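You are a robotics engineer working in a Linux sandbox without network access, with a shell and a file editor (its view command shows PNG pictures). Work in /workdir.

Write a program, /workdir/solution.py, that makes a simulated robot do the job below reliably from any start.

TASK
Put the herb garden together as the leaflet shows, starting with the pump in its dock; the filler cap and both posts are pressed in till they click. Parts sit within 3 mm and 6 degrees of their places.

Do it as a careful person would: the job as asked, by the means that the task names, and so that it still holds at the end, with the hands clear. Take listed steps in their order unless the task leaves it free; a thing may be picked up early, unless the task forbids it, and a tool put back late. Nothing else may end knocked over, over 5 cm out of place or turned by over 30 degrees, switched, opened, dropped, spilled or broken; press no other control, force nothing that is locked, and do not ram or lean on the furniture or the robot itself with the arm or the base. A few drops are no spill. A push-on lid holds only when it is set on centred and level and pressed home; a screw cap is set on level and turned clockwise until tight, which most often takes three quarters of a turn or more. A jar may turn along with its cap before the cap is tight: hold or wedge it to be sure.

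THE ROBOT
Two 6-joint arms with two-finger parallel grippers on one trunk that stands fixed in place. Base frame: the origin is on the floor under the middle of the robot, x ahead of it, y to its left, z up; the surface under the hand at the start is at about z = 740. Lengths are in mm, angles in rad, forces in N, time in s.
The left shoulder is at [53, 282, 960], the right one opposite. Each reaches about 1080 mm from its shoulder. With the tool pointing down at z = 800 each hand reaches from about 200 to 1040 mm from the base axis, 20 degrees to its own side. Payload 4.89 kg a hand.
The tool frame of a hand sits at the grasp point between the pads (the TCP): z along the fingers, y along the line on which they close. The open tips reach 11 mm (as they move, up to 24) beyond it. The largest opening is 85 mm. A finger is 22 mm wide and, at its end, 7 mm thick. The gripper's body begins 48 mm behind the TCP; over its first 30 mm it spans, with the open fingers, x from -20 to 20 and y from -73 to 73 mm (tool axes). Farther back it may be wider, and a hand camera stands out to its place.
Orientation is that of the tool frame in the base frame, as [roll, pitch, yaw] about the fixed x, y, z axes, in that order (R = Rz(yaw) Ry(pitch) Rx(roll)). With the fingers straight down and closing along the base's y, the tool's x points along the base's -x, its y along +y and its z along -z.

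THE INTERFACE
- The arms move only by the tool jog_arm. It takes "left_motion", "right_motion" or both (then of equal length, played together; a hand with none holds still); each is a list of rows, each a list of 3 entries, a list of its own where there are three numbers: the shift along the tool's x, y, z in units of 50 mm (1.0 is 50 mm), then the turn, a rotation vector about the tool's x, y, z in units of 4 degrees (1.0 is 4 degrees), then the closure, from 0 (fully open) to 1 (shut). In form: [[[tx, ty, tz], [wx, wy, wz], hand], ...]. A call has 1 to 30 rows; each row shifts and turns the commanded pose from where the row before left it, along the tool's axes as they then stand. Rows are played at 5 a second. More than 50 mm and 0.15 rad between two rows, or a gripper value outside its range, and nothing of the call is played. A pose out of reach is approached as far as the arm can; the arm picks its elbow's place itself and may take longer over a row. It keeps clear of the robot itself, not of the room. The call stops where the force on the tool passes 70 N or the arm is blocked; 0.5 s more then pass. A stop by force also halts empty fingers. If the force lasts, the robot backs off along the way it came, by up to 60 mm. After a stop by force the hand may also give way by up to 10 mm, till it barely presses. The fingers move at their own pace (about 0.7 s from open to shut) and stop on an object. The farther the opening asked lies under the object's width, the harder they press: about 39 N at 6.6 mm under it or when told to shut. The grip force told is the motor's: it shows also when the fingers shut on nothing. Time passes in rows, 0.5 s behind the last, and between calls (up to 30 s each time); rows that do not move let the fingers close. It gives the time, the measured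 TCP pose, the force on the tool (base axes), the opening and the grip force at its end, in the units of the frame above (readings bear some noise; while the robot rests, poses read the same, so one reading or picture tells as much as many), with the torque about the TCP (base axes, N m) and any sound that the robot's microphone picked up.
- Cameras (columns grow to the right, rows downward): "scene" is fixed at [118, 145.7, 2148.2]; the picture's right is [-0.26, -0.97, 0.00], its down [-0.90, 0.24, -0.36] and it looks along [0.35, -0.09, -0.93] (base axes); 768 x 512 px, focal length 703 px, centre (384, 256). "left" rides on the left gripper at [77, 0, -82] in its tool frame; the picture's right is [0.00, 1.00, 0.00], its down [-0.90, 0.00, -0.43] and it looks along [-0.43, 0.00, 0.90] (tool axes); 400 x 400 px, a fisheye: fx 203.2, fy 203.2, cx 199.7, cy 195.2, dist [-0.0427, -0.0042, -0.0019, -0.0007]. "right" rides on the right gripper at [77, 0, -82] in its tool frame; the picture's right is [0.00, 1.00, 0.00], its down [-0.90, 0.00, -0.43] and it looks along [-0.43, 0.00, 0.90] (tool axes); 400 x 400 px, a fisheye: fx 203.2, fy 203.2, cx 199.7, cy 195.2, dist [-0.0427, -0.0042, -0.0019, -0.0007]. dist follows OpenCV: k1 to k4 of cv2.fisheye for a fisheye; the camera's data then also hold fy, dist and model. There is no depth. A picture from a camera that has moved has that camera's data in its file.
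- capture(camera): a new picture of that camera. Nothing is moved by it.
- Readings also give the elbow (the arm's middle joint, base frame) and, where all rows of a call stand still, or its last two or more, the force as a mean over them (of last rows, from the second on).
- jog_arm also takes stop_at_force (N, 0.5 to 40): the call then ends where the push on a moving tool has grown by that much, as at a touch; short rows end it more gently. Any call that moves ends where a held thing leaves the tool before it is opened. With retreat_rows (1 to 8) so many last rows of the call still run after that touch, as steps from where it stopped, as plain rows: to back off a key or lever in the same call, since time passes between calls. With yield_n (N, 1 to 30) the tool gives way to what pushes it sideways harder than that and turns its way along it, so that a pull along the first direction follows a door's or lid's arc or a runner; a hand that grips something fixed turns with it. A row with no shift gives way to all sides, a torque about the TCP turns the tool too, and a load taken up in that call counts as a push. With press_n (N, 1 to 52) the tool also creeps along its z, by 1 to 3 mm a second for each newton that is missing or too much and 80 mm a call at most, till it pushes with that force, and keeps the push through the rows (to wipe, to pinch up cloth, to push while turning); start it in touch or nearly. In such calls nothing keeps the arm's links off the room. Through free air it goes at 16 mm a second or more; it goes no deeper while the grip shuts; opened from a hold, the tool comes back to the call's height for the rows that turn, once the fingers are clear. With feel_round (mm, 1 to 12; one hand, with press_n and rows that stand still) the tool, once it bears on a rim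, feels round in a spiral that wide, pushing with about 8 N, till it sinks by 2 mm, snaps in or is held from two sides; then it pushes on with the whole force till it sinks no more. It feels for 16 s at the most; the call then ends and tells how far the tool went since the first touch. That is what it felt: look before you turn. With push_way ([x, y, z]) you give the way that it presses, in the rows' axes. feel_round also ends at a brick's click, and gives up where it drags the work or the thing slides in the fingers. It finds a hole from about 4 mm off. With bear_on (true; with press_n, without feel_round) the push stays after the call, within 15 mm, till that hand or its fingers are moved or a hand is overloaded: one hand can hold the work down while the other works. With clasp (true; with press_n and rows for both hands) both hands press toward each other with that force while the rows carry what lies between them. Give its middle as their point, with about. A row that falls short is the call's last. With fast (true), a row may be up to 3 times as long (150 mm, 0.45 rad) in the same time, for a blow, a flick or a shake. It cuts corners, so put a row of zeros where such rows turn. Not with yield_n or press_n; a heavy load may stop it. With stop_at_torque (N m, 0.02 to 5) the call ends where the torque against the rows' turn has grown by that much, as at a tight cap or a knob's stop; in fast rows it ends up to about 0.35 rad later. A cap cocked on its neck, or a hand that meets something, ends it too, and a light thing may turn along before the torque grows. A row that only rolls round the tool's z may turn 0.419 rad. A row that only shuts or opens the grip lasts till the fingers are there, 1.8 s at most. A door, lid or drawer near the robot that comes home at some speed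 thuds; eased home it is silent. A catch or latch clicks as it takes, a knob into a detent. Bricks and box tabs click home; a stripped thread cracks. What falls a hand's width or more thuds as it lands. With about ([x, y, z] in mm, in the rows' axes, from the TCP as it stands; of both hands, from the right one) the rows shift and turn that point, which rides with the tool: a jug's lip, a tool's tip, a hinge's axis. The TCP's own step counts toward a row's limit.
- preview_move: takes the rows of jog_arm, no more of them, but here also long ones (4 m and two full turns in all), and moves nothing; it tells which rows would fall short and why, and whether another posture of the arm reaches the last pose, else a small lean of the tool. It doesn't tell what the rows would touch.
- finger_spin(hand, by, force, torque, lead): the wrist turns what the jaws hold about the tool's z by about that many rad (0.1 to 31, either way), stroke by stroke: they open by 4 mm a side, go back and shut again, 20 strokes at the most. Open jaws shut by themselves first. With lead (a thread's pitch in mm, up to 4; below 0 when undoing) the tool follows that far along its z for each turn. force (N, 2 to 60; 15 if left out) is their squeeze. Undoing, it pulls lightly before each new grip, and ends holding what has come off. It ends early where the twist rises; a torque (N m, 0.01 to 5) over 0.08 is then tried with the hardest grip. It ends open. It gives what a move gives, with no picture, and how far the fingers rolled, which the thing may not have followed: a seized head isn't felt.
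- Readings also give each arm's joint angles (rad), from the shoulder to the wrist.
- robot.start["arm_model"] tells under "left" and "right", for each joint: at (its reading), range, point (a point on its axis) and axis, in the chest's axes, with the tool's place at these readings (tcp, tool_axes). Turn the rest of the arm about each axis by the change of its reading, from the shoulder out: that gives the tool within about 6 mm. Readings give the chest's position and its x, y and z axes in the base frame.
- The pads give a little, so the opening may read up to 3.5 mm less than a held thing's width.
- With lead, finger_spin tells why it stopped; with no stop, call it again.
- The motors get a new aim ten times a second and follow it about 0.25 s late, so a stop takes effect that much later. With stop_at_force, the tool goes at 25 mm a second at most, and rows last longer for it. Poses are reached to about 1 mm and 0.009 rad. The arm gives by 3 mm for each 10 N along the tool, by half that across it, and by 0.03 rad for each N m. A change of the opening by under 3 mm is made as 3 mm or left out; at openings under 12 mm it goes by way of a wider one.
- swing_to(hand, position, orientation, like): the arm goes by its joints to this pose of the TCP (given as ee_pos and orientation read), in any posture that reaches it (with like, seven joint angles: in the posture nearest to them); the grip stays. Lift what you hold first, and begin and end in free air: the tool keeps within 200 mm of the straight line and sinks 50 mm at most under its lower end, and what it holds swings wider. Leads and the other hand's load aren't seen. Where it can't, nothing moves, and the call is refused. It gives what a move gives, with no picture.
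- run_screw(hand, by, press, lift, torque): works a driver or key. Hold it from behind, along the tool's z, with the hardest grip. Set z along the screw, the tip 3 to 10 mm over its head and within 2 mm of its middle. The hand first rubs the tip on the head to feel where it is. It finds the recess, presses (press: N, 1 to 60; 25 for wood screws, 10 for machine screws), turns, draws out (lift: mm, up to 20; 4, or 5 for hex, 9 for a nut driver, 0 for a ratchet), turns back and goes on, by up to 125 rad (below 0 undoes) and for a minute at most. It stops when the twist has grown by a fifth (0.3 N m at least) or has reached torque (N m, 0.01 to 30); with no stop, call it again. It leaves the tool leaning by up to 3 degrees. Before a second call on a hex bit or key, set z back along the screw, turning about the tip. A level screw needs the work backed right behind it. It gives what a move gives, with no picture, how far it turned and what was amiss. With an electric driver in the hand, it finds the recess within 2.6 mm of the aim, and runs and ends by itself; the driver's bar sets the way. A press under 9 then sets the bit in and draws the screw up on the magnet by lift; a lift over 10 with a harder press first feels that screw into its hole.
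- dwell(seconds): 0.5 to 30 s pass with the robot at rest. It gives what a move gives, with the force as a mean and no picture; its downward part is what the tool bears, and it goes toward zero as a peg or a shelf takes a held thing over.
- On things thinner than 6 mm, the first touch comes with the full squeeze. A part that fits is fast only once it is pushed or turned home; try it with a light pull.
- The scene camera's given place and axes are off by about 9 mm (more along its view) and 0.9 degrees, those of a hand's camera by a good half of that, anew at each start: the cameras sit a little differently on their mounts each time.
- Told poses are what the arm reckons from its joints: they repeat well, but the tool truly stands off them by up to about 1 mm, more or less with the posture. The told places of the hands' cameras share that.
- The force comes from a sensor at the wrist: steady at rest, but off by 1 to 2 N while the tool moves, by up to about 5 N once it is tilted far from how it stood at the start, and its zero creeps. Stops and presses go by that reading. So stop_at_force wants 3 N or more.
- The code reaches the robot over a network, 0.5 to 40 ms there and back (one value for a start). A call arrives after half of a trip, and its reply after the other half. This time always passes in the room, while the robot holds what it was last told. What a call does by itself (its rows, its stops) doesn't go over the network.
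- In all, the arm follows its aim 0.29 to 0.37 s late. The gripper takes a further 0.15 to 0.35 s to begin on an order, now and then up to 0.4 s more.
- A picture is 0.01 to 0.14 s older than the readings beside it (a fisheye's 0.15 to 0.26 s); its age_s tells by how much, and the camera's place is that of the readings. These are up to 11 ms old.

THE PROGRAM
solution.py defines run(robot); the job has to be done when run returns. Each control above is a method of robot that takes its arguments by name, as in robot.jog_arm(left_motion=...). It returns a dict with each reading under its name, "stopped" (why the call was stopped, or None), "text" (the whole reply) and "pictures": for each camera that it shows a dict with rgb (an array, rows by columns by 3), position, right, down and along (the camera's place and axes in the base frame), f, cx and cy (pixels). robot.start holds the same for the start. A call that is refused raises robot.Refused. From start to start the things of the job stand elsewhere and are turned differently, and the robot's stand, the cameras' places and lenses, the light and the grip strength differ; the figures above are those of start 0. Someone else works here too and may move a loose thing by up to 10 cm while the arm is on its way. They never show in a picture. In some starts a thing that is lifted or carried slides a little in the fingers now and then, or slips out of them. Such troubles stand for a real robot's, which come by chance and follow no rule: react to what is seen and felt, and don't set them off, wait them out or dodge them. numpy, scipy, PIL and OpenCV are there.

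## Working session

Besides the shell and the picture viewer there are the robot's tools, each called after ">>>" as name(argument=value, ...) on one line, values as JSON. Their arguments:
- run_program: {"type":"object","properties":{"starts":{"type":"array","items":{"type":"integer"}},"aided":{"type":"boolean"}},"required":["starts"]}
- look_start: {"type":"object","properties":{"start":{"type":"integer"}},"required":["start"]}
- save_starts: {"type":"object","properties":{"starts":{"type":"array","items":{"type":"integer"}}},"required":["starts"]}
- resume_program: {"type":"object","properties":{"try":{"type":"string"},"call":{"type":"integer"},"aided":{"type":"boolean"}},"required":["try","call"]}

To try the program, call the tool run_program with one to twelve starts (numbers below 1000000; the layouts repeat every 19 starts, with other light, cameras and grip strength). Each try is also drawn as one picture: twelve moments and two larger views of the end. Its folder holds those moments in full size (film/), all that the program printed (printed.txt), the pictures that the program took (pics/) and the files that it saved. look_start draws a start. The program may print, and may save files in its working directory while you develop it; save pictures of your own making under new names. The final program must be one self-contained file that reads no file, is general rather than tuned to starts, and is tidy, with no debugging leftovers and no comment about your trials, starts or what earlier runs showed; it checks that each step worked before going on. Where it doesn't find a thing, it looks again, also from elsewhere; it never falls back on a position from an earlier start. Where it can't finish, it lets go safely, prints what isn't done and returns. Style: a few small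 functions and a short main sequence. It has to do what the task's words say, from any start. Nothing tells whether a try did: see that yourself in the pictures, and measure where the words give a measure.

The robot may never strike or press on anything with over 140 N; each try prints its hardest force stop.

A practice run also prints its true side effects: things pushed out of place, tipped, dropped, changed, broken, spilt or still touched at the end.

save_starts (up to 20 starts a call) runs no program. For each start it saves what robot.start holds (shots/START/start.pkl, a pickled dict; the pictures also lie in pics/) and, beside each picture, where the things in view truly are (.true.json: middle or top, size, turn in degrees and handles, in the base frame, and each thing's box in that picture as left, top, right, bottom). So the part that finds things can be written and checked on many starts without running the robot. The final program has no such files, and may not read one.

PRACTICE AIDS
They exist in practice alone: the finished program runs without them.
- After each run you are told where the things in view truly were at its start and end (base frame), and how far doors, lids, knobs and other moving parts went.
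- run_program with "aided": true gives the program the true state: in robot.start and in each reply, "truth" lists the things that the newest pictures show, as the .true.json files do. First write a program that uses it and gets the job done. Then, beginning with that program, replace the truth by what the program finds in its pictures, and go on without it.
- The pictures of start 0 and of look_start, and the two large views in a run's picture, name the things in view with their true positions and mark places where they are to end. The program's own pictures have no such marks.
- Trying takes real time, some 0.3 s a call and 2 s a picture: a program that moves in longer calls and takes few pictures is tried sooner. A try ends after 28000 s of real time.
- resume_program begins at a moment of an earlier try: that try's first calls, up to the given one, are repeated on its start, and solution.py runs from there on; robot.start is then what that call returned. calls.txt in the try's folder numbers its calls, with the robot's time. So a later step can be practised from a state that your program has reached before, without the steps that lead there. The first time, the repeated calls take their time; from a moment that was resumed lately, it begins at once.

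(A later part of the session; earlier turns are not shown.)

>>> run_program(starts=[401,405,407,409,412,414,416,417], aided=true)

```text
start 401: the program did not end by itself; ended at 3155 s after 951 calls; force stops 0; side effects: none; picture: runs/023_start401/film.png
truly, at the start (base frame, mm): water pump middle [717.0, 366.0, 769.0], turned 1.0 degrees; grow deck middle [851.0, 198.0, 760.0], turned 1.0 degrees; grow basket middle [724.0, -273.0, 768.0], turned 58.0 degrees; peat pellet middle [790.0, -377.0, 771.0], turned -108.0 degrees; sprout dome middle [740.0, -445.0, 761.0], turned 127.0 degrees; grow basket middle [835.0, -290.0, 768.0], turned -90.0 degrees; peat pellet middle [911.0, -335.0, 771.0], turned -104.0 degrees; sprout dome middle [843.0, -491.0, 761.0], turned 156.0 degrees; grow basket middle [920.0, -261.0, 768.0], turned 106.0 degrees; peat pellet middle [881.0, -406.0, 771.0], turned 139.0 degrees; sprout dome middle [914.0, -466.0, 761.0], turned -90.0 degrees; grow basket middle [995.0, -290.0, 768.0], turned -90.0 degrees; peat pellet middle [970.0, -392.0, 771.0], turned -96.0 degrees; sprout dome middle [994.0, -466.0, 761.0], turned -90.0 degrees; float stick middle [857.0, 370.0, 784.0], turned -89.0 degrees; light bar middle [848.0, 317.0, 752.0], turned 1.0 degrees
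truly, at the end (base frame, mm): water pump middle [908.0, -191.0, 772.0], turned 0.0 degrees; grow deck middle [896.0, -63.0, 816.0], turned -90.0 degrees; grow basket middle [917.0, 21.0, 801.0], turned 81.0 degrees; peat pellet middle [916.0, 23.0, 807.0], turned -68.0 degrees; sprout dome middle [916.0, 21.0, 833.0], turned -177.0 degrees; grow basket middle [917.0, -35.0, 801.0], turned -38.0 degrees; peat pellet middle [919.0, -90.0, 807.0], turned -148.0 degrees; sprout dome middle [917.0, -36.0, 833.0], turned -105.0 degrees; grow basket middle [918.0, -91.0, 801.0], turned -100.0 degrees; peat pellet middle [916.0, -36.0, 807.0], turned -157.0 degrees; sprout dome middle [918.0, -91.0, 833.0], turned 8.0 degrees; grow basket middle [918.0, -147.0, 801.0], turned 123.0 degrees; peat pellet middle [919.0, -147.0, 807.0], turned -49.0 degrees; sprout dome middle [921.0, -195.0, 830.0], turned 7.0 degrees; float stick middle [857.0, 370.0, 784.0], turned -89.0 degrees; light bar middle [848.0, 317.0, 752.0], turned 1.0 degrees

start 405: the program ran to its end; ended at 3414 s after 1029 calls; force stops 0; side effects: none; picture: runs/023_start405/film.png
truly, at the start (base frame, mm): water pump middle [724.0, 414.0, 769.0], turned 5.0 degrees; grow deck middle [868.0, 253.0, 760.0], turned 5.0 degrees; grow basket middle [738.0, -264.0, 768.0], turned 132.0 degrees; peat pellet middle [711.0, -334.0, 771.0], turned 153.0 degrees; sprout dome middle [726.0, -449.0, 761.0], turned 143.0 degrees; grow basket middle [813.0, -270.0, 768.0], turned -86.0 degrees; peat pellet middle [820.0, -357.0, 771.0], turned -86.0 degrees; sprout dome middle [827.0, -445.0, 761.0], turned -86.0 degrees; grow basket middle [893.0, -263.0, 768.0], turned -86.0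 degrees; peat pellet middle [867.0, -332.0, 771.0], turned -64.0 degrees; sprout dome middle [907.0, -439.0, 761.0], turned -86.0 degrees; grow basket middle [972.0, -245.0, 768.0], turned -40.0 degrees; peat pellet middle [931.0, -382.0, 771.0], turned -118.0 degrees; sprout dome middle [987.0, -433.0, 761.0], turned -86.0 degrees; float stick middle [864.0, 425.0, 784.0], turned -85.0 degrees; light bar middle [858.0, 372.0, 752.0], turned 5.0 degrees
truly, at the end (base frame, mm): grow deck middle [903.0, -15.0, 816.0], turned -87.0 degrees; grow basket middle [921.0, 71.0, 801.0], turned 107.0 degrees; peat pellet middle [922.0, 71.0, 807.0], turned -166.0 degrees; sprout dome middle [921.0, 71.0, 833.0], turned -178.0 degrees; grow basket middle [924.0, 13.0, 801.0], turned -32.0 degrees; peat pellet middle [922.0, 14.0, 807.0], turned -42.0 degrees; sprout dome middle [923.0, 13.0, 833.0], turned -25.0 degrees; grow basket middle [927.0, -42.0, 801.0], turned -55.0 degrees; sprout dome middle [927.0, -42.0, 833.0], turned 10.0 degrees; grow basket middle [930.0, -98.0, 801.0], turned 18.0 degrees; peat pellet middle [927.0, -41.0, 807.0], turned -57.0 degrees; sprout dome middle [987.0, -433.0, 761.0], turned -86.0 degrees; float stick middle [943.0, 172.0, 751.0], turned 116.0 degrees; light bar middle [926.0, -14.0, 971.0], turned -87.0 degrees; filler cap middle [873.0, -117.0, 819.0], turned -117.0 degrees; light post middle [932.0, -148.0, 897.0], turned 40.0 degrees

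start 407: the program ran to its end; ended at 4593 s after 1329 calls; force stops 0; side effects: none; picture: runs/023_start407/film.png
truly, at the start (base frame, mm): water pump middle [680.0, 424.0, 769.0], turned 0.0 degrees; grow deck middle [810.0, 252.0, 760.0], turned 0.0 degrees; grow basket middle [697.0, -234.0, 768.0], turned 114.0 degrees; peat pellet middle [625.0, -275.0, 767.0], turned -102.0 degrees; sprout dome middle [688.0, -402.0, 761.0], turned 99.0 degrees; grow basket middle [780.0, -220.0, 768.0], turned 165.0 degrees; peat pellet middle [784.0, -361.0, 771.0], turned -138.0 degrees; sprout dome middle [778.0, -448.0, 761.0], turned -6.0 degrees; grow basket middle [850.0, -253.0, 768.0], turned -90.0 degrees; peat pellet middle [885.0, -311.0, 771.0], turned 18.0 degrees; sprout dome middle [853.0, -414.0, 761.0], turned -18.0 degrees; grow basket middle [930.0, -253.0, 768.0], turned -90.0 degrees; peat pellet middle [939.0, -303.0, 771.0], turned 103.0 degrees; sprout dome middle [944.0, -417.0, 761.0], turned 116.0 degrees; float stick middle [820.0, 424.0, 784.0], turned -90.0 degrees; light bar middle [810.0, 371.0, 752.0], turned 0.0 degrees
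truly, at the end (base frame, mm): grow deck middle [846.0, -14.0, 816.0], turned -90.0 degrees; grow basket middle [862.0, 18.0, 825.0], turned 74.0 degrees; peat pellet middle [868.0, 70.0, 807.0], turned -24.0 degrees; sprout dome middle [870.0, -40.0, 833.0], turned 180.0 degrees; grow basket middle [869.0, 70.0, 801.0], turned -164.0 degrees; peat pellet middle [868.0, -39.0, 807.0], turned -102.0 degrees; sprout dome middle [870.0, 71.0, 833.0], turned 131.0 degrees; grow basket middle [869.0, -40.0, 801.0], turned 37.0 degrees; peat pellet middle [917.0, -364.0, 756.0], turned -137.0 degrees; sprout dome middle [853.0, -413.0, 761.0], turned -18.0 degrees; grow basket middle [895.0, -274.0, 762.0], turned -43.0 degrees; peat pellet middle [938.0, -302.0, 771.0], turned 103.0 degrees; sprout dome middle [905.0, -436.0, 761.0], turned 119.0 degrees; float stick middle [853.0, 164.0, 751.0], turned -101.0 degrees; light bar middle [621.0, 24.0, 748.0], turned -60.0 degrees; filler cap middle [810.0, -114.0, 819.0], turned 114.0 degrees

start 409: the program ran to its end; ended at 4941 s after 1521 calls; force stops 0; side effects: none; picture: runs/023_start409/film.png
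truly, at the start (base frame, mm): water pump middle [672.0, 419.0, 769.0], turned 4.0 degrees; grow deck middle [815.0, 257.0, 760.0], turned 4.0 degrees; grow basket middle [727.0, -290.0, 768.0], turned 93.0 degrees; peat pellet middle [731.0, -343.0, 771.0], turned 63.0 degrees; sprout dome middle [688.0, -423.0, 761.0], turned 147.0 degrees; grow basket middle [794.0, -229.0, 768.0], turned -111.0 degrees; peat pellet middle [797.0, -322.0, 771.0], turned -122.0 degrees; sprout dome middle [789.0, -435.0, 761.0], turned -89.0 degrees; grow basket middle [866.0, -257.0, 768.0], turned -89.0 degrees; peat pellet middle [844.0, -464.0, 771.0], turned 102.0 degrees; sprout dome middle [874.0, -401.0, 761.0], turned 23.0 degrees; grow basket middle [946.0, -256.0, 768.0], turned -89.0 degrees; peat pellet middle [946.0, -312.0, 771.0], turned -94.0 degrees; sprout dome middle [949.0, -431.0, 761.0], turned -89.0 degrees; float stick middle [832.0, 448.0, 784.0], turned 47.0 degrees; light bar middle [806.0, 376.0, 752.0], turned 4.0 degrees
truly, at the end (base frame, mm): grow deck middle [846.0, -12.0, 816.0], turned -90.0 degrees; grow basket middle [869.0, 72.0, 801.0], turned -169.0 degrees; peat pellet middle [870.0, 72.0, 807.0], turned 126.0 degrees; sprout dome middle [868.0, 73.0, 833.0], turned -170.0 degrees; grow basket middle [867.0, 16.0, 801.0], turned -92.0 degrees; peat pellet middle [866.0, 15.0, 807.0], turned -73.0 degrees; sprout dome middle [866.0, 16.0, 833.0], turned 17.0 degrees; grow basket middle [868.0, -41.0, 801.0], turned -39.0 degrees; peat pellet middle [819.0, -448.0, 771.0], turned -167.0 degrees; sprout dome middle [874.0, -401.0, 761.0], turned 23.0 degrees; grow basket middle [939.0, -286.0, 762.0], turned -5.0 degrees; peat pellet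 middle [949.0, -338.0, 765.0], turned -7.0 degrees; sprout dome middle [949.0, -431.0, 761.0], turned -89.0 degrees; float stick middle [811.0, 88.0, 808.0], turned 41.0 degrees; light bar middle [868.0, -13.0, 971.0], turned -90.0 degrees; filler cap middle [810.0, -112.0, 819.0], turned 93.0 degrees

start 412: the program ran to its end; ended at 3487 s after 1072 calls; force stops 0; side effects: garden pump on the floor; picture: runs/023_start412/film.png
truly, at the start (base frame, mm): water pump middle [572.0, 398.0, 769.0], turned -2.0 degrees; grow deck middle [697.0, 223.0, 760.0], turned -2.0 degrees; grow basket middle [569.0, -307.0, 768.0], turned 80.0 degrees; peat pellet middle [622.0, -419.0, 771.0], turned 104.0 degrees; sprout dome middle [565.0, -498.0, 761.0], turned 145.0 degrees; grow basket middle [669.0, -309.0, 768.0], turned -91.0 degrees; peat pellet middle [719.0, -393.0, 771.0], turned -132.0 degrees; sprout dome middle [675.0, -504.0, 761.0], turned 130.0 degrees; grow basket middle [743.0, -337.0, 768.0], turned -172.0 degrees; peat pellet middle [843.0, -435.0, 771.0], turned 18.0 degrees; sprout dome middle [753.0, -467.0, 761.0], turned 146.0 degrees; grow basket middle [816.0, -298.0, 768.0], turned -67.0 degrees; peat pellet middle [809.0, -381.0, 771.0], turned 12.0 degrees; sprout dome middle [826.0, -488.0, 761.0], turned -91.0 degrees; float stick middle [712.0, 394.0, 784.0], turned -92.0 degrees; light bar middle [701.0, 342.0, 752.0], turned -2.0 degrees
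truly, at the end (base frame, mm): water pump middle [368.0, 518.0, 25.0], turned 96.0 degrees; grow deck middle [745.0, -64.0, 816.0], turned -90.0 degrees; grow basket middle [768.0, 20.0, 801.0], turned 90.0 degrees; peat pellet middle [767.0, 21.0, 807.0], turned 162.0 degrees; sprout dome middle [768.0, 19.0, 833.0], turned -117.0 degrees; grow basket middle [766.0, -36.0, 801.0], turned -31.0 degrees; peat pellet middle [767.0, -35.0, 807.0], turned -62.0 degrees; sprout dome middle [766.0, -36.0, 833.0], turned -112.0 degrees; grow basket middle [768.0, -92.0, 801.0], turned 97.0 degrees; peat pellet middle [767.0, -147.0, 807.0], turned 106.0 degrees; sprout dome middle [767.0, -92.0, 833.0], turned -52.0 degrees; grow basket middle [767.0, -147.0, 801.0], turned -31.0 degrees; peat pellet middle [768.0, -92.0, 807.0], turned 19.0 degrees; sprout dome middle [767.0, -146.0, 833.0], turned -56.0 degrees; float stick middle [709.0, 37.0, 808.0], turned -150.0 degrees; light bar middle [766.0, -63.0, 971.0], turned 90.0 degrees

start 414: the program ran to its end; ended at 3248 s after 1083 calls; force stops 0; side effects: none; picture: runs/023_start414/film.png
truly, at the start (base frame, mm): water pump middle [618.0, 440.0, 769.0], turned 1.0 degrees; grow deck middle [750.0, 270.0, 760.0], turned 1.0 degrees; grow basket middle [659.0, -265.0, 768.0], turned 104.0 degrees; peat pellet middle [837.0, -496.0, 767.0], turned -7.0 degrees; sprout dome middle [644.0, -428.0, 761.0], turned -90.0 degrees; grow basket middle [729.0, -233.0, 768.0], turned 47.0 degrees; peat pellet middle [748.0, -311.0, 771.0], turned 155.0 degrees; sprout dome middle [724.0, -428.0, 761.0], turned -90.0 degrees; grow basket middle [809.0, -276.0, 768.0], turned -47.0 degrees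; peat pellet middle [805.0, -341.0, 771.0], turned -90.0 degrees; sprout dome middle [804.0, -429.0, 761.0], turned -90.0 degrees; grow basket middle [887.0, -231.0, 768.0], turned 100.0 degrees; peat pellet middle [885.0, -342.0, 771.0], turned -90.0 degrees; sprout dome middle [884.0, -430.0, 761.0], turned -90.0 degrees; float stick middle [737.0, 443.0, 784.0], turned -119.0 degrees; light bar middle [748.0, 389.0, 752.0], turned 1.0 degrees
truly, at the end (base frame, mm): grow deck middle [792.0, -15.0, 816.0], turned -90.0 degrees; grow basket middle [815.0, 69.0, 801.0], turned 65.0 degrees; peat pellet middle [814.0, -44.0, 807.0], turned 165.0 degrees; sprout dome middle [814.0, 14.0, 833.0], turned 145.0 degrees; grow basket middle [815.0, 14.0, 801.0], turned 74.0 degrees; peat pellet middle [813.0, 69.0, 807.0], turned -145.0 degrees; sprout dome middle [813.0, 68.0, 833.0], turned 28.0 degrees; grow basket middle [814.0, -44.0, 801.0], turned -37.0 degrees; peat pellet middle [815.0, 14.0, 807.0], turned -29.0 degrees; sprout dome middle [814.0, -44.0, 833.0], turned -159.0 degrees; grow basket middle [814.0, -99.0, 801.0], turned -78.0 degrees; peat pellet middle [815.0, -100.0, 807.0], turned -20.0 degrees; sprout dome middle [814.0, -99.0, 833.0], turned 56.0 degrees; float stick middle [757.0, 85.0, 808.0], turned 157.0 degrees; light bar middle [748.0, 389.0, 752.0], turned 1.0 degrees; filler cap middle [756.0, -114.0, 819.0], turned -134.0 degrees

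start 416: the program ran to its end; ended at 5647 s after 1720 calls; force stops 0; side effects: garden basket0 on the floor; garden filler on the floor; picture: runs/023_start416/film.png
truly, at the start (base frame, mm): water pump middle [627.0, 423.0, 769.0], turned 2.0 degrees; grow deck middle [762.0, 255.0, 760.0], turned 2.0 degrees; grow basket middle [635.0, -253.0, 768.0], turned -5.0 degrees; peat pellet middle [601.0, -364.0, 771.0], turned 172.0 degrees; sprout dome middle [639.0, -445.0, 761.0], turned -89.0 degrees; grow basket middle [716.0, -268.0, 768.0], turned -89.0 degrees; peat pellet middle [718.0, -356.0, 771.0], turned -89.0 degrees; sprout dome middle [719.0, -444.0, 761.0], turned -89.0 degrees; grow basket middle [796.0, -267.0, 768.0], turned -89.0 degrees; peat pellet middle [759.0, -381.0, 771.0], turned -177.0 degrees; sprout dome middle [803.0, -465.0, 761.0], turned -110.0 degrees; grow basket middle [885.0, -238.0, 768.0], turned 56.0 degrees; peat pellet middle [805.0, -391.0, 771.0], turned -34.0 degrees; sprout dome middle [883.0, -417.0, 761.0], turned -38.0 degrees; float stick middle [771.0, 444.0, 784.0], turned -7.0 degrees; light bar middle [759.0, 374.0, 752.0], turned 2.0 degrees
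truly, at the end (base frame, mm): water pump middle [808.0, -141.0, 772.0], turned -180.0 degrees; grow deck middle [795.0, -13.0, 816.0], turned -90.0 degrees; grow basket middle [47.0, -456.0, 18.0], turned 53.0 degrees; peat pellet middle [818.0, 70.0, 807.0], turned -128.0 degrees; sprout dome middle [761.0, -44.0, 838.0], turned -20.0 degrees; grow basket middle [817.0, 71.0, 801.0], turned -48.0 degrees; peat pellet middle [817.0, 14.0, 807.0], turned -21.0 degrees; sprout dome middle [817.0, 15.0, 833.0], turned -21.0 degrees; grow basket middle [817.0, 15.0, 801.0], turned -28.0 degrees; peat pellet middle [816.0, -42.0, 807.0], turned -145.0 degrees; sprout dome middle [817.0, -42.0, 833.0], turned 117.0 degrees; grow basket middle [817.0, -42.0, 801.0], turned -3.0 degrees; peat pellet middle [805.0, -391.0, 771.0], turned -34.0 degrees; sprout dome middle [883.0, -417.0, 761.0], turned -38.0 degrees; float stick middle [760.0, 86.0, 808.0], turned 169.0 degrees; light bar middle [762.0, 376.0, 752.0], turned 1.0 degrees

start 417: the program ran to its end; ended at 3124 s after 1010 calls; force stops 0; side effects: none; picture: runs/023_start417/film.png
truly, at the start (base frame, mm): water pump middle [620.0, 511.0, 769.0], turned -1.0 degrees; grow deck middle [749.0, 337.0, 760.0], turned -1.0 degrees; grow basket middle [611.0, -300.0, 768.0], turned 38.0 degrees; peat pellet middle [578.0, -229.0, 767.0], turned -55.0 degrees; sprout dome middle [640.0, -379.0, 761.0], turned -90.0 degrees; grow basket middle [713.0, -223.0, 768.0], turned -143.0 degrees; peat pellet middle [831.0, -278.0, 771.0], turned -7.0 degrees; sprout dome middle [764.0, -322.0, 761.0], turned 18.0 degrees; grow basket middle [786.0, -186.0, 768.0], turned 27.0 degrees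; peat pellet middle [859.0, -233.0, 771.0], turned 158.0 degrees; sprout dome middle [798.0, -389.0, 761.0], turned -87.0 degrees; grow basket middle [876.0, -171.0, 768.0], turned 22.0 degrees; peat pellet middle [880.0, -291.0, 771.0], turned -90.0 degrees; sprout dome middle [880.0, -379.0, 761.0], turned -90.0 degrees; float stick middle [760.0, 509.0, 784.0], turned -91.0 degrees; light bar middle [750.0, 456.0, 752.0], turned -1.0 degrees
truly, at the end (base frame, mm): grow deck middle [796.0, 36.0, 816.0], turned -90.0 degrees; grow basket middle [817.0, 121.0, 801.0], turned 86.0 degrees; peat pellet middle [817.0, 121.0, 807.0], turned 142.0 degrees; sprout dome middle [816.0, 121.0, 833.0], turned 51.0 degrees; grow basket middle [818.0, 64.0, 801.0], turned -103.0 degrees; peat pellet middle [817.0, 63.0, 807.0], turned 24.0 degrees; sprout dome middle [817.0, 64.0, 833.0], turned 153.0 degrees; grow basket middle [817.0, 8.0, 801.0], turned 46.0 degrees; peat pellet middle [816.0, 9.0, 807.0], turned -135.0 degrees; sprout dome middle [816.0, 7.0, 833.0], turned 83.0 degrees; grow basket middle [817.0, -48.0, 801.0], turned 35.0 degrees; peat pellet middle [817.0, -48.0, 807.0], turned -20.0 degrees; sprout dome middle [817.0, -48.0, 833.0], turned -27.0 degrees; float stick middle [760.0, 136.0, 808.0], turned 126.0 degrees; light bar middle [818.0, 36.0, 971.0], turned -90.0 degrees; filler cap middle [760.0, -64.0, 819.0], turned -9.0 degrees
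```

```bash
cd /workdir; python dev/dr.py 023 | cut -c1-700; tail -n3 runs/023_start401/trace.txt | cut -c1-200; cat runs/023_start401/printed.txt | tail -5; ls runs/023_start401
```

```text
== 023_start401
2 basket: r30w38 
   DROP hh F0(bask 774,-14,757 76° m0.81 e1/77°) l40w38 OK
4 basket: r20w38 !basket slipped out of the fingers; hh F1(bask 920,-286,761 81° m0.61 e1/77°) r60w38 OK
5 basket: r20w38 
   DROP hhhhhhhh F2(bask 947,-260,767 94° m0.52 e2/91°) r90w38 hh F3(bask 751,-130,760 81° m0.77 e2/77°) r40w38 OK
8 pellet: !pellet slipped out of the fingers; hh F4(pell 914,-336,771 0° m1.04 e1/0°) r20w27 
   DROP hh F5(pell 918,-94,812 0° m1.01 e6/0°) !fingers did not get the pellet; hh F6(pell 918,-92,807 0° m1.05 e1/0°) OK
10 dome: r30w45 
   DROP hh F7(dome 842,-26,841 59° m0.87 e12/180°) !fingers did not get the dome; hh F8(dome 843,-50,841 63° m0.75 e12/180°) !fingers did not get the dome; hhhh F9(dome 836,-82,830 180° m0.92 e0/180°) r120w45 hh F10(dome 749,-132,762 89° m0.95 e1/90°) r40w45 OK
13 dome: r20w45 
   DROP hhhhhhhhh F11(dome 931,-204,838 97° m0.58 e1/27°) r40w45 !dome does not go into its seat; hhhh F12(dome 928,-60,872 71° m0.60 e48/0°) !fingers did not get the dome; hh
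== 023_start405
2 basket: r30w38 
   DROP hh F0(bask 755,-236,767 69° m0.69 e1/66°) r40w38 OK
5 basket: r20w38 
   DROP hh F1(bask 918,-97,802 0° m1.01 e1/0°) OK
8 pellet: r20w27 
   DROP hh F2(pell 981,70,752 82° m0.66 e1/84°) FREE False !no hand could bring the pellet to its seat; hh F3(pell 980,69,754 61° m0.68 e3/84°) r20w27 OK
9 pellet: FREE False !no hand could bring the pellet to its seat; hhhhhh F4(pell 982,76,761 153° m0.55 e11/84°) FREE False !no hand could bring the pellet to its seat; hh F5(pell 982,69,753 64° m0.73 e2/84°) FREE False !no hand could bring the pellet to its seat; hh F6(pell 981,70,749 71° m0.79 e3/84°) FREE False !no hand could bring the pellet to its seat; hh F7(pell 980,69,753 51° m0.65 e2/84°) FREE False !no hand could bring the pellet to its seat; hh F8(pell 919,-84,804 12° m0.61 e43/0°) !fingers did not get the pellet; !SKIP;
10 dome: r40w45 
   DROP hh F9(dome 868,44,830 180° m0.82 e0/180°) l120w45 hh F10(dome 745,57,762 90° m0.91 e1/90°) l60w45 OK
14 filler: l30w18 
   DROP hh F11(fill 849,42,825 0° m0.75 e1/0°) l30w18 OK
15 float: l10w14 
   DROP hh F12(floa 932,156,751 86° m0.82 e2/85°) FREE False !no hand could bring the float stick to its seat; hh F13(floa 932,156,750 85° m0.82 e2/85°) FREE False !no hand could bring the float stick to its seat; hh F14(floa 932,156,750 85° m0.85 e2/85°) FREE False !no hand could bring the float stick to its seat; hh F15(floa 932,156,751 86° m0.82 e2/85°) FREE False !no hand could bring the float stick to its seat; hh F16(floa 932,156,750 86° m0.81 e2/85°) FREE False !no hand could bring the float stick to its seat; !SKIP;
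16 post: l50w16 
   DROP hh F17(post 968,264,755 88° m0.75) l60w16 OK
17 post: l20w16 
   DROP hh F18(post 858,204,758 86° m0.88) l60w16 OK
18 light: l20w40 l60w40 
   DROP hh F19(ligh 746,-13,747 0° m1.05 e1/0°) l60w40 OK !OPEN [] !real 3096.760518312454 cpu 641.169083241
== 023_start407
2 basket: r20w38 
   DROP hhhhhhhhhhh F0(bask 864,27,837 35° m0.54 e15/106°) !fingers did not get the basket; hhhhhh F1(bask 867,-42,791 10° m0.51 e70/107°) FREE False !no hand could bring the basket to its seat; hhhhhh F2(bask 872,15,811 0° m0.49 e18/107°) r30w38 OK
3 basket: !seat of the basket does not show; !fingers met something beside the basket; hhhhhh F3(bask 860,25,836 47° m0.53 e13/106°) FREE False !no hand could bring the basket to its seat; hh F4(bask 850,-253,768 0° m1.00 e1/0°) FREE False !no hand could bring the basket to its seat; hh F5(bask 930,-252,768 0° m0.97 e1/0°) !fingers did not get the basket; hhhhhh F6(bask 869,20,836 47° m0.53 e14/106°) !fingers did not get the basket; !SKIP;
4 basket: r10w38 !basket slipped out of the fingers; hh F7(bask 850,-280,768 0° m0.95 e1/0°) r10w38 OK
5 basket: r10w38 
   DROP hhhhhhhh F8(bask 899,-273,764 61° m0.45 e3/77°) !fingers did not get the basket; hh F9(bask 894,-273,765 70° m0.66 e3/77°) FREE True !no hand could bring the basket to its seat; hh F10(bask 894,-274,762 76° m0.69 e1/77°) FREE True !no hand could bring the basket to its seat; hh F11(bask 894,-273,762 76° m0.72 e1/77°) FREE True !no hand could bring the basket to its seat; hh F12(bask 894,-274,762 76° m0.78 e1/77°) FREE True !no hand could bring the basket to its seat; !SKIP;
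8 pellet: r10w27 
   DROP hh F13(pell 866,-44,809 9° m1.00 e4/0°) r20w27 OK
10 dome: r30w45 
   DROP hh F14(dome 802,-110,831 0° m0.81 e1/0°) r30w45 OK
14 filler: l20w18 
   DROP hh F15(fill 810,-60,825 0° m0.86 e1/0°) l30w18 OK
15 float: l0w14 
   DROP hh F16(floa 851,164,751 85° m0.82 e2/85°) FREE False !no hand could bring the float stick to its seat; hh F17(floa 852,164,751 85° m0.78 e2/85°) FREE False !no hand could bring the float stick to its seat; hh F18(floa 851,164,751 85° m0.79 e2/85°) FREE False !no hand could bring the float stick to its seat; hh F19(floa 851,164,751 86° m0.76 e2/85°) FREE False !no hand could bring the float stick to its seat; hh F20(floa 851,164,752 84° m0.80 e2/85°) FREE False !no hand could bring the float stick to its seat; !SKIP;
16 post: l40w16 
   DROP hhhh F21(post 942,306,756 93° m0.91) l50w16 OK
17 post: l10w16 
   DROP hh F22(post 892,220,826 0° m0.66) l10w16 OK
18 light: l30w40 
   DROP hhhhhhh F23(ligh 621,24,747 180° m0.83 e1/180°) FREE False !no hand could bring the light bar to its seat; hh F24(ligh 621,24,747 180° m0.80 e1/180°) FREE False !no hand could bring the light bar to its seat; !OPEN [18] !real 4232.279695987701 cpu 1283.41827853
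== 023_start409
0 pump: l0w40 !pump slipped out of the fingers; hh F0(pump 715,414,765 79° m0.75 e3/78°) l90w38 hh F1(pump 695,-81,754 90° m0.97 e1/90°) r40w40 hh F2(pump 694,-82,766 0° m1.01 e1/0°) r0w40 OK
2 basket: r20w38 
   DROP hh F3(bask 866,72,801 0° m1.01 e0/0°) OK
5 basket: r10w38 
   DROP hhhhhhhh F4(bask 865,-101,793 15° m0.54 e59/0°) FREE False !no hand could bring the basket to its seat; hhhhhh F5(bask 875,-102,839 113° m0.44 e72/0°) !fingers did not get the basket; hhhhhh F6(bask 872,-95,847 109° m0.52 e71/0°) !fingers did not get the basket; hhhhhh F7(bask 873,-96,848 109° m0.49 e72/0°) !fingers did not get the basket; hhhhhh !basket was not found; !SKIP;
8 pellet: r30w27 
   DROP hh F8(pell 819,-449,769 180° m0.96 e2/180°) FREE False !no hand could bring the pellet to its seat; hh F9(pell 819,-448,769 180° m0.97 e2/180°) !pellet is not where it was; hh F10(pell 949,-336,765 86° m0.93 e0/85°) !fingers met something beside the pellet; hh F11(pell 950,-339,764 86° m0.97 e1/85°) !fingers met something beside the pellet; hh F12(pell 950,-338,765 85° m0.95 e1/85°) !fingers met something beside the pellet; !SKIP;
10 dome: r20w45 
   DROP hhhhhhhhhh F13(dome 877,61,849 108° m0.43 e13/19°) l60w45 !dome does not go into its seat; hhhh F14(dome 876,69,830 0° m0.88 e7/19°) l10w45 !dome does not go home; hh F15(dome 872,67,829 29° m0.81 e8/19°) l10w45 !dome does not go into its seat; hh F16(dome 875,65,836 18° m0.89 e1/19°) l30w45 OK
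11 dome: r20w45 !dome does not go home; hhhhhh F17(dome 864,11,830 0° m0.94 e9/20°) r20w45 OK
14 filler: l20w18 
   DROP hh F18(fill 815,290,756 0° m0.76) l20w18 OK
15 float: l10w14 
   DROP hh F19(floa 811,88,808 0° m0.83 e1/0°) OK
16 post: l40w16 
   DROP hh F20(post 765,272,754 90° m0.80) !post slipped out of the fingers; hh F21(post 762,274,753 90° m0.82) l50w16 OK
17 post: l10w16 
   DROP hh F22(post 933,433,825 5° m0.66) l20w16 !post does not go into its seat; hh F23(post 938,438,824 0° m0.69) l10w16 OK
18 light: l30w40 
   DROP hh F24(ligh 826,258,756 0° m1.00 e2/3°) l40w40 OK !OPEN [] !real 4299.688220500946 cpu 1103.59192933
== 023_start412
0 pump: l20w40 !pump slipped out of the fingers; hhhhhhhh !pump was not found; hhhhhhh !pump was not found; hhhhhhhh !pump was not found; hhhhhh !left arm fell short; hhhhhhhh !pump was not found; !SKIP;
2 basket: r0w38 
   DROP hh F0(bask 632,-200,763 0° m1.01 e1/0°) r0w38 OK
5 basket: r0w38 
   DROP hhhh F1(bask 786,-130,833 73° m0.60 e2/73°) r60w38 OK
8 pellet: r0w27 
   DROP hhh F2(pell 808,-380,772 0° m1.05 e1/0°) r0w27 OK
10 dome: r0w45 
   DROP hh F3(dome 769,20,833 0° m0.82 e1/0°) OK
13 dome: r20w45 
   DROP hh F4(dome 829,-465,763 0° m0.93 e2/0°) r10w45 OK
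14 filler: l10w18 
   DROP hh F5(fill 651,267,755 0° m0.74 e1/0°) l10w18 OK
15 float: l0w14 
   DROP hh F6(floa 711,346,799 0° m0.70 e2/0°) l0w14 
   DROP hh F7(floa 710,196,782 0° m0.96 e2/0°) l0w14 OK
16 post: l30w16 
   DROP hh F8(post 764,342,769 90° m0.74) l50w16 OK
17 post: l0w16 
   DROP hh F9(post 704,102,750 87° m0.73) l50w16 OK
18 light: l20w40 
   DROP hh F10(ligh 719,246,752 0° m1.01 e1/0°) l20w40 OK !OPEN [] !real 3771.3737823963165 cpu 1037.5802326
== 023_start414
1 deck: l0w12 !deck does not go into its seat; hh F0(deck 749,269,760 0° m0.95 e1/0°) l10w12 OK
2 basket: r10w38 
   DROP hh F1(bask 714,-176,762 63° m0.71 e2/67°) r40w38 OK
5 basket: r0w38 
   DROP hhhh F2(bask 869,-218,766 97° m0.64 e1/94°) r90w38 hh F3(bask 650,-83,757 76° m0.68 e1/77°) r40w38 OK
8 pellet: r30w27 
   DROP hh F4(pell 815,-43,808 0° m1.06 e1/0°) OK
10 dome: r10w45 
   DROP hh F5(dome 821,21,836 0° m0.95 e2/18°) r20w45 OK
11 dome: !seat of the dome does not show; r10w45 !dome slipped out of the fingers; hh F6(dome 825,15,835 0° m0.91 e4/14°) l0w45 OK
12 dome: r20w45 !dome slipped out of the fingers; hh F7(dome 832,-294,761 180° m1.03 e1/180°) r140w45 hh F8(dome 644,-84,762 89° m0.98 e1/90°) r60w45 OK
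13 dome: r20w45 
   DROP hh F9(dome 856,-313,762 0° m1.00 e1/0°) r0w45 OK
14 filler: l10w18 
   DROP hh F10(fill 710,268,755 0° m0.71 e1/0°) l10w18 OK
15 float: l0w14 
   DROP hh F11(floa 722,494,754 102° m0.85 e2/101°) l40w14 
   DROP hh F12(floa 761,311,754 81° m0.87 e2/85°) l60w14 OK
16 post: l30w16 
   DROP hh F13(post 918,34,750 90° m0.98) !fingers met something beside the post; hh F14(post 918,34,748 89° m0.96) !fingers met something beside the post; hh F15(post 918,34,748 89° m0.98) r50w16 !post does not go into its seat; hh F16(post 919,35,748 89° m0.97) !left hand has no free way; !fingers met something beside the post; !SKIP;
17 post: l0w16 
   DROP hh F17(post 814,120,894 0° m0.85) OK !OPEN [] !real 2909.770454645157 cpu 566.309250343
== 023_start416
2 basket: r10w38 
   DROP hhhhhhhh !basket was not found; hh F0(bask 814,-100,793 16° m0.61 e157/0°) FREE False !no hand could bring the basket to its seat; hhhhhh F1(bask 820,-98,791 13° m0.47 e156/0°) r10w38 OK
5 basket: FREE False !no hand could bring the basket to its seat; hhhhhh !basket was not found; hhhhhh !basket was not found; hhhhhh F2(bask 818,-102,795 26° m0.50 e60/0°) FREE False !no hand could bring the basket to its seat; hhhhhh F3(bask 821,-98,792 21° m0.43 e57/0°) FREE False !no hand could bring the basket to its seat; hhhhhh !basket was not found; !SKIP;
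8 pellet: r10w27 
   DROP hh F4(pell 796,-162,840 0° m1.05 e0/0°) r10w27 OK
10 dome: r10w45 
   DROP hhhhhhhhhh F5(dome 773,-45,844 83° m0.47 e8/31°) l60w45 !dome does not go into its seat; hh F6(dome 774,-42,838 65° m0.63 e7/30°) r60w45 !dome does not go into its seat; hh F7(dome 770,-37,837 53° m0.71 e7/33°) r40w45 !dome does not go into its seat; hhhh F8(dome 770,-35,832 63° m0.72 e10/32°) r50w45 !dome does not go into its seat; hh F9(dome 766,-39,834 62° m0.77 e8/30°) r40w45 !dome does not go into its seat; !SKIP;
14 filler: l10w18 
   DROP hh F10(fill 598,298,762 180° m0.69 e8/148°) !fingers did not get the filler cap; hhhhhh !filler cap was not found; hhhhhhh !filler cap was not found; hhhh !filler cap was not found; hhhhhhh !filler cap was not found; !SKIP;
15 float: l0w14 
   DROP hh F11(floa 768,319,783 0° m0.78 e1/0°) l0w14 
   DROP hh F12(floa 764,229,753 84° m0.82 e3/85°) l30w14 OK
16 post: !post is not where it was; hhhhhh F13(post 830,433,825 7° m0.52) l30w16 
   DROP hh F14(post 898,124,751 95° m0.93) FREE True !no hand could bring the post to its seat; hh F15(post 903,96,752 92° m0.88) !post is not where it was; hhhhhh F16(post 897,434,826 0° m0.55) l30w16 OK
17 post: l110w16 hh F17(post 649,52,747 90° m0.93) l50w16 
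   DROP hh F18(post 892,-29,747 90° m0.92) FREE False !no hand could bring the post to its seat; !OPEN [17, 18] !real 4865.817331790924 cpu 1430.19062486
== 023_start417
0 pump: l10w40 !pump slipped out of the fingers; hh F0(pump 568,71,766 0° m0.96 e1/0°) l10w40 OK
1 deck: l0w12 !deck slipped out of the fingers; hh F1(deck 774,216,808 22° m0.93 e1/22°) l0w12 OK
2 basket: r20w38 
   DROP hh F2(bask 816,121,801 0° m1.00 e0/0°) OK
5 basket: r0w38 
   DROP hh F3(bask 816,-47,801 0° m0.98 e0/0°) OK
6 pellet: r20w27 !pellet slipped out of the fingers; hh F4(pell 604,-188,760 99° m0.98 e2/98°) r40w27 hh F5(pell 644,106,767 0° m1.04 e1/0°) l0w27 OK
8 pellet: r10w27 
   DROP hhhhhh F6(pell 816,-47,808 0° m0.75 e24/35°) r10w27 OK
10 dome: r20w45 
   DROP hh F7(dome 640,-383,763 0° m0.88 e2/0°) r20w45 OK
11 dome: !dome slipped out of the fingers; hh F8(dome 755,-328,763 0° m0.87 e2/0°) r10w45 OK
13 dome: r20w45 
   DROP hh F9(dome 854,-176,764 0° m0.98 e3/0°) r0w45 OK
14 filler: l10w18 
   DROP hh F10(fill 614,-17,752 0° m0.72 e1/0°) r0w18 OK
15 float: l0w14 
   DROP hh F11(floa 761,510,783 0° m0.84 e1/0°) l0w14 
   DROP hh F12(floa 760,509,783 0° m0.83 e1/0°) l0w14 !float stick slipped out of the fingers; hh F13(floa 716,502,755 81° m0.85 e1/85°) l50w14 OK
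16 post: l20w16 
   DROP hh F14(post 827,301,757 94° m0.91) l50w16 OK
17 post: l0w16 
   DROP hh F15(post 811,288,758 94° m0.92) l40w16 OK
18 light: !light bar is not where it was; hh F16(ligh 750,456,752 0° m0.98 e0/0°) l40w40 
   DROP hh F17(ligh 749,456,751 0° m0.97 e1/0°) l20w40 OK !OPEN [] !real 3016.183440208435 cpu 657.518125578
  #949 pic 250
  #950 t3155 l look_at/travel/move n10 [ 831.8  -63.4 1110.9   -0.1  -40.1   -0.2] lag[-0.3  0.6 -0.1] w85.2 F[1.3 0.8 2.1]   
  #951 pic 251
calls.txt
film
film.png
pics
printed.txt
solution.py
trace.txt
```

```bash
cd /workdir; export OMP_NUM_THREADS=1
cat dev/y2.py; python -W ignore dev/y2.py 023_start405:2 023_start405:12 023_start407:16 023_start407:9 023_start414:13 023_start416:18 023_start409:8
```

```text
exec(open('/workdir/dev/off.py').read())
# y2.py RUN:n ... : the close views of the n-th FIND of a run, with the found pose drawn in
import re
ims=[]
for a in sys.argv[1:]:
    d,n=a.split(':'); L=runlog(d); pics=[]; k=0
    for l in open(f'/workdir/runs/{d}/trace.txt'):
        m=re.search(r' pic (\d+)',l)
        if m: pics.append(int(m[1]))
        if l.startswith('FIND'):
            if k==int(n): break
            k+=1
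    name=l[5:l.index(' [')]; kind=KINDS[name]; c=np.array(l.split('[')[1].split(']')[0].split(),float); j=pics[-1]
    nxt=L[j+1]['things'] if j+1<len(L) else []
    pose=min((p for kk,p,_,_ in nxt if kk==name),key=lambda p:norm(middle(kind,p)-c))
    for i in pics[-3:]:
        v=L[i]['view']; im=crop(v,c,max(55,kind.height*.75,kind.size*1.2),210,[(kind.shape,pose)]); cv2.putText(im,f"{i} {score(kind.shape,pose,[v]):.2f}",(2,12),0,.4,(255,255,0),1); ims.append(im)
save('/tmp/a.png',grid(ims,6))Traceback (most recent call last):
  File "/workdir/dev/y2.py", line 15, in <module>
    pose=min((p for kk,p,_,_ in nxt if kk==name),key=lambda p:norm(middle(kind,p)-c))
ValueError: min() iterable argument is empty
```

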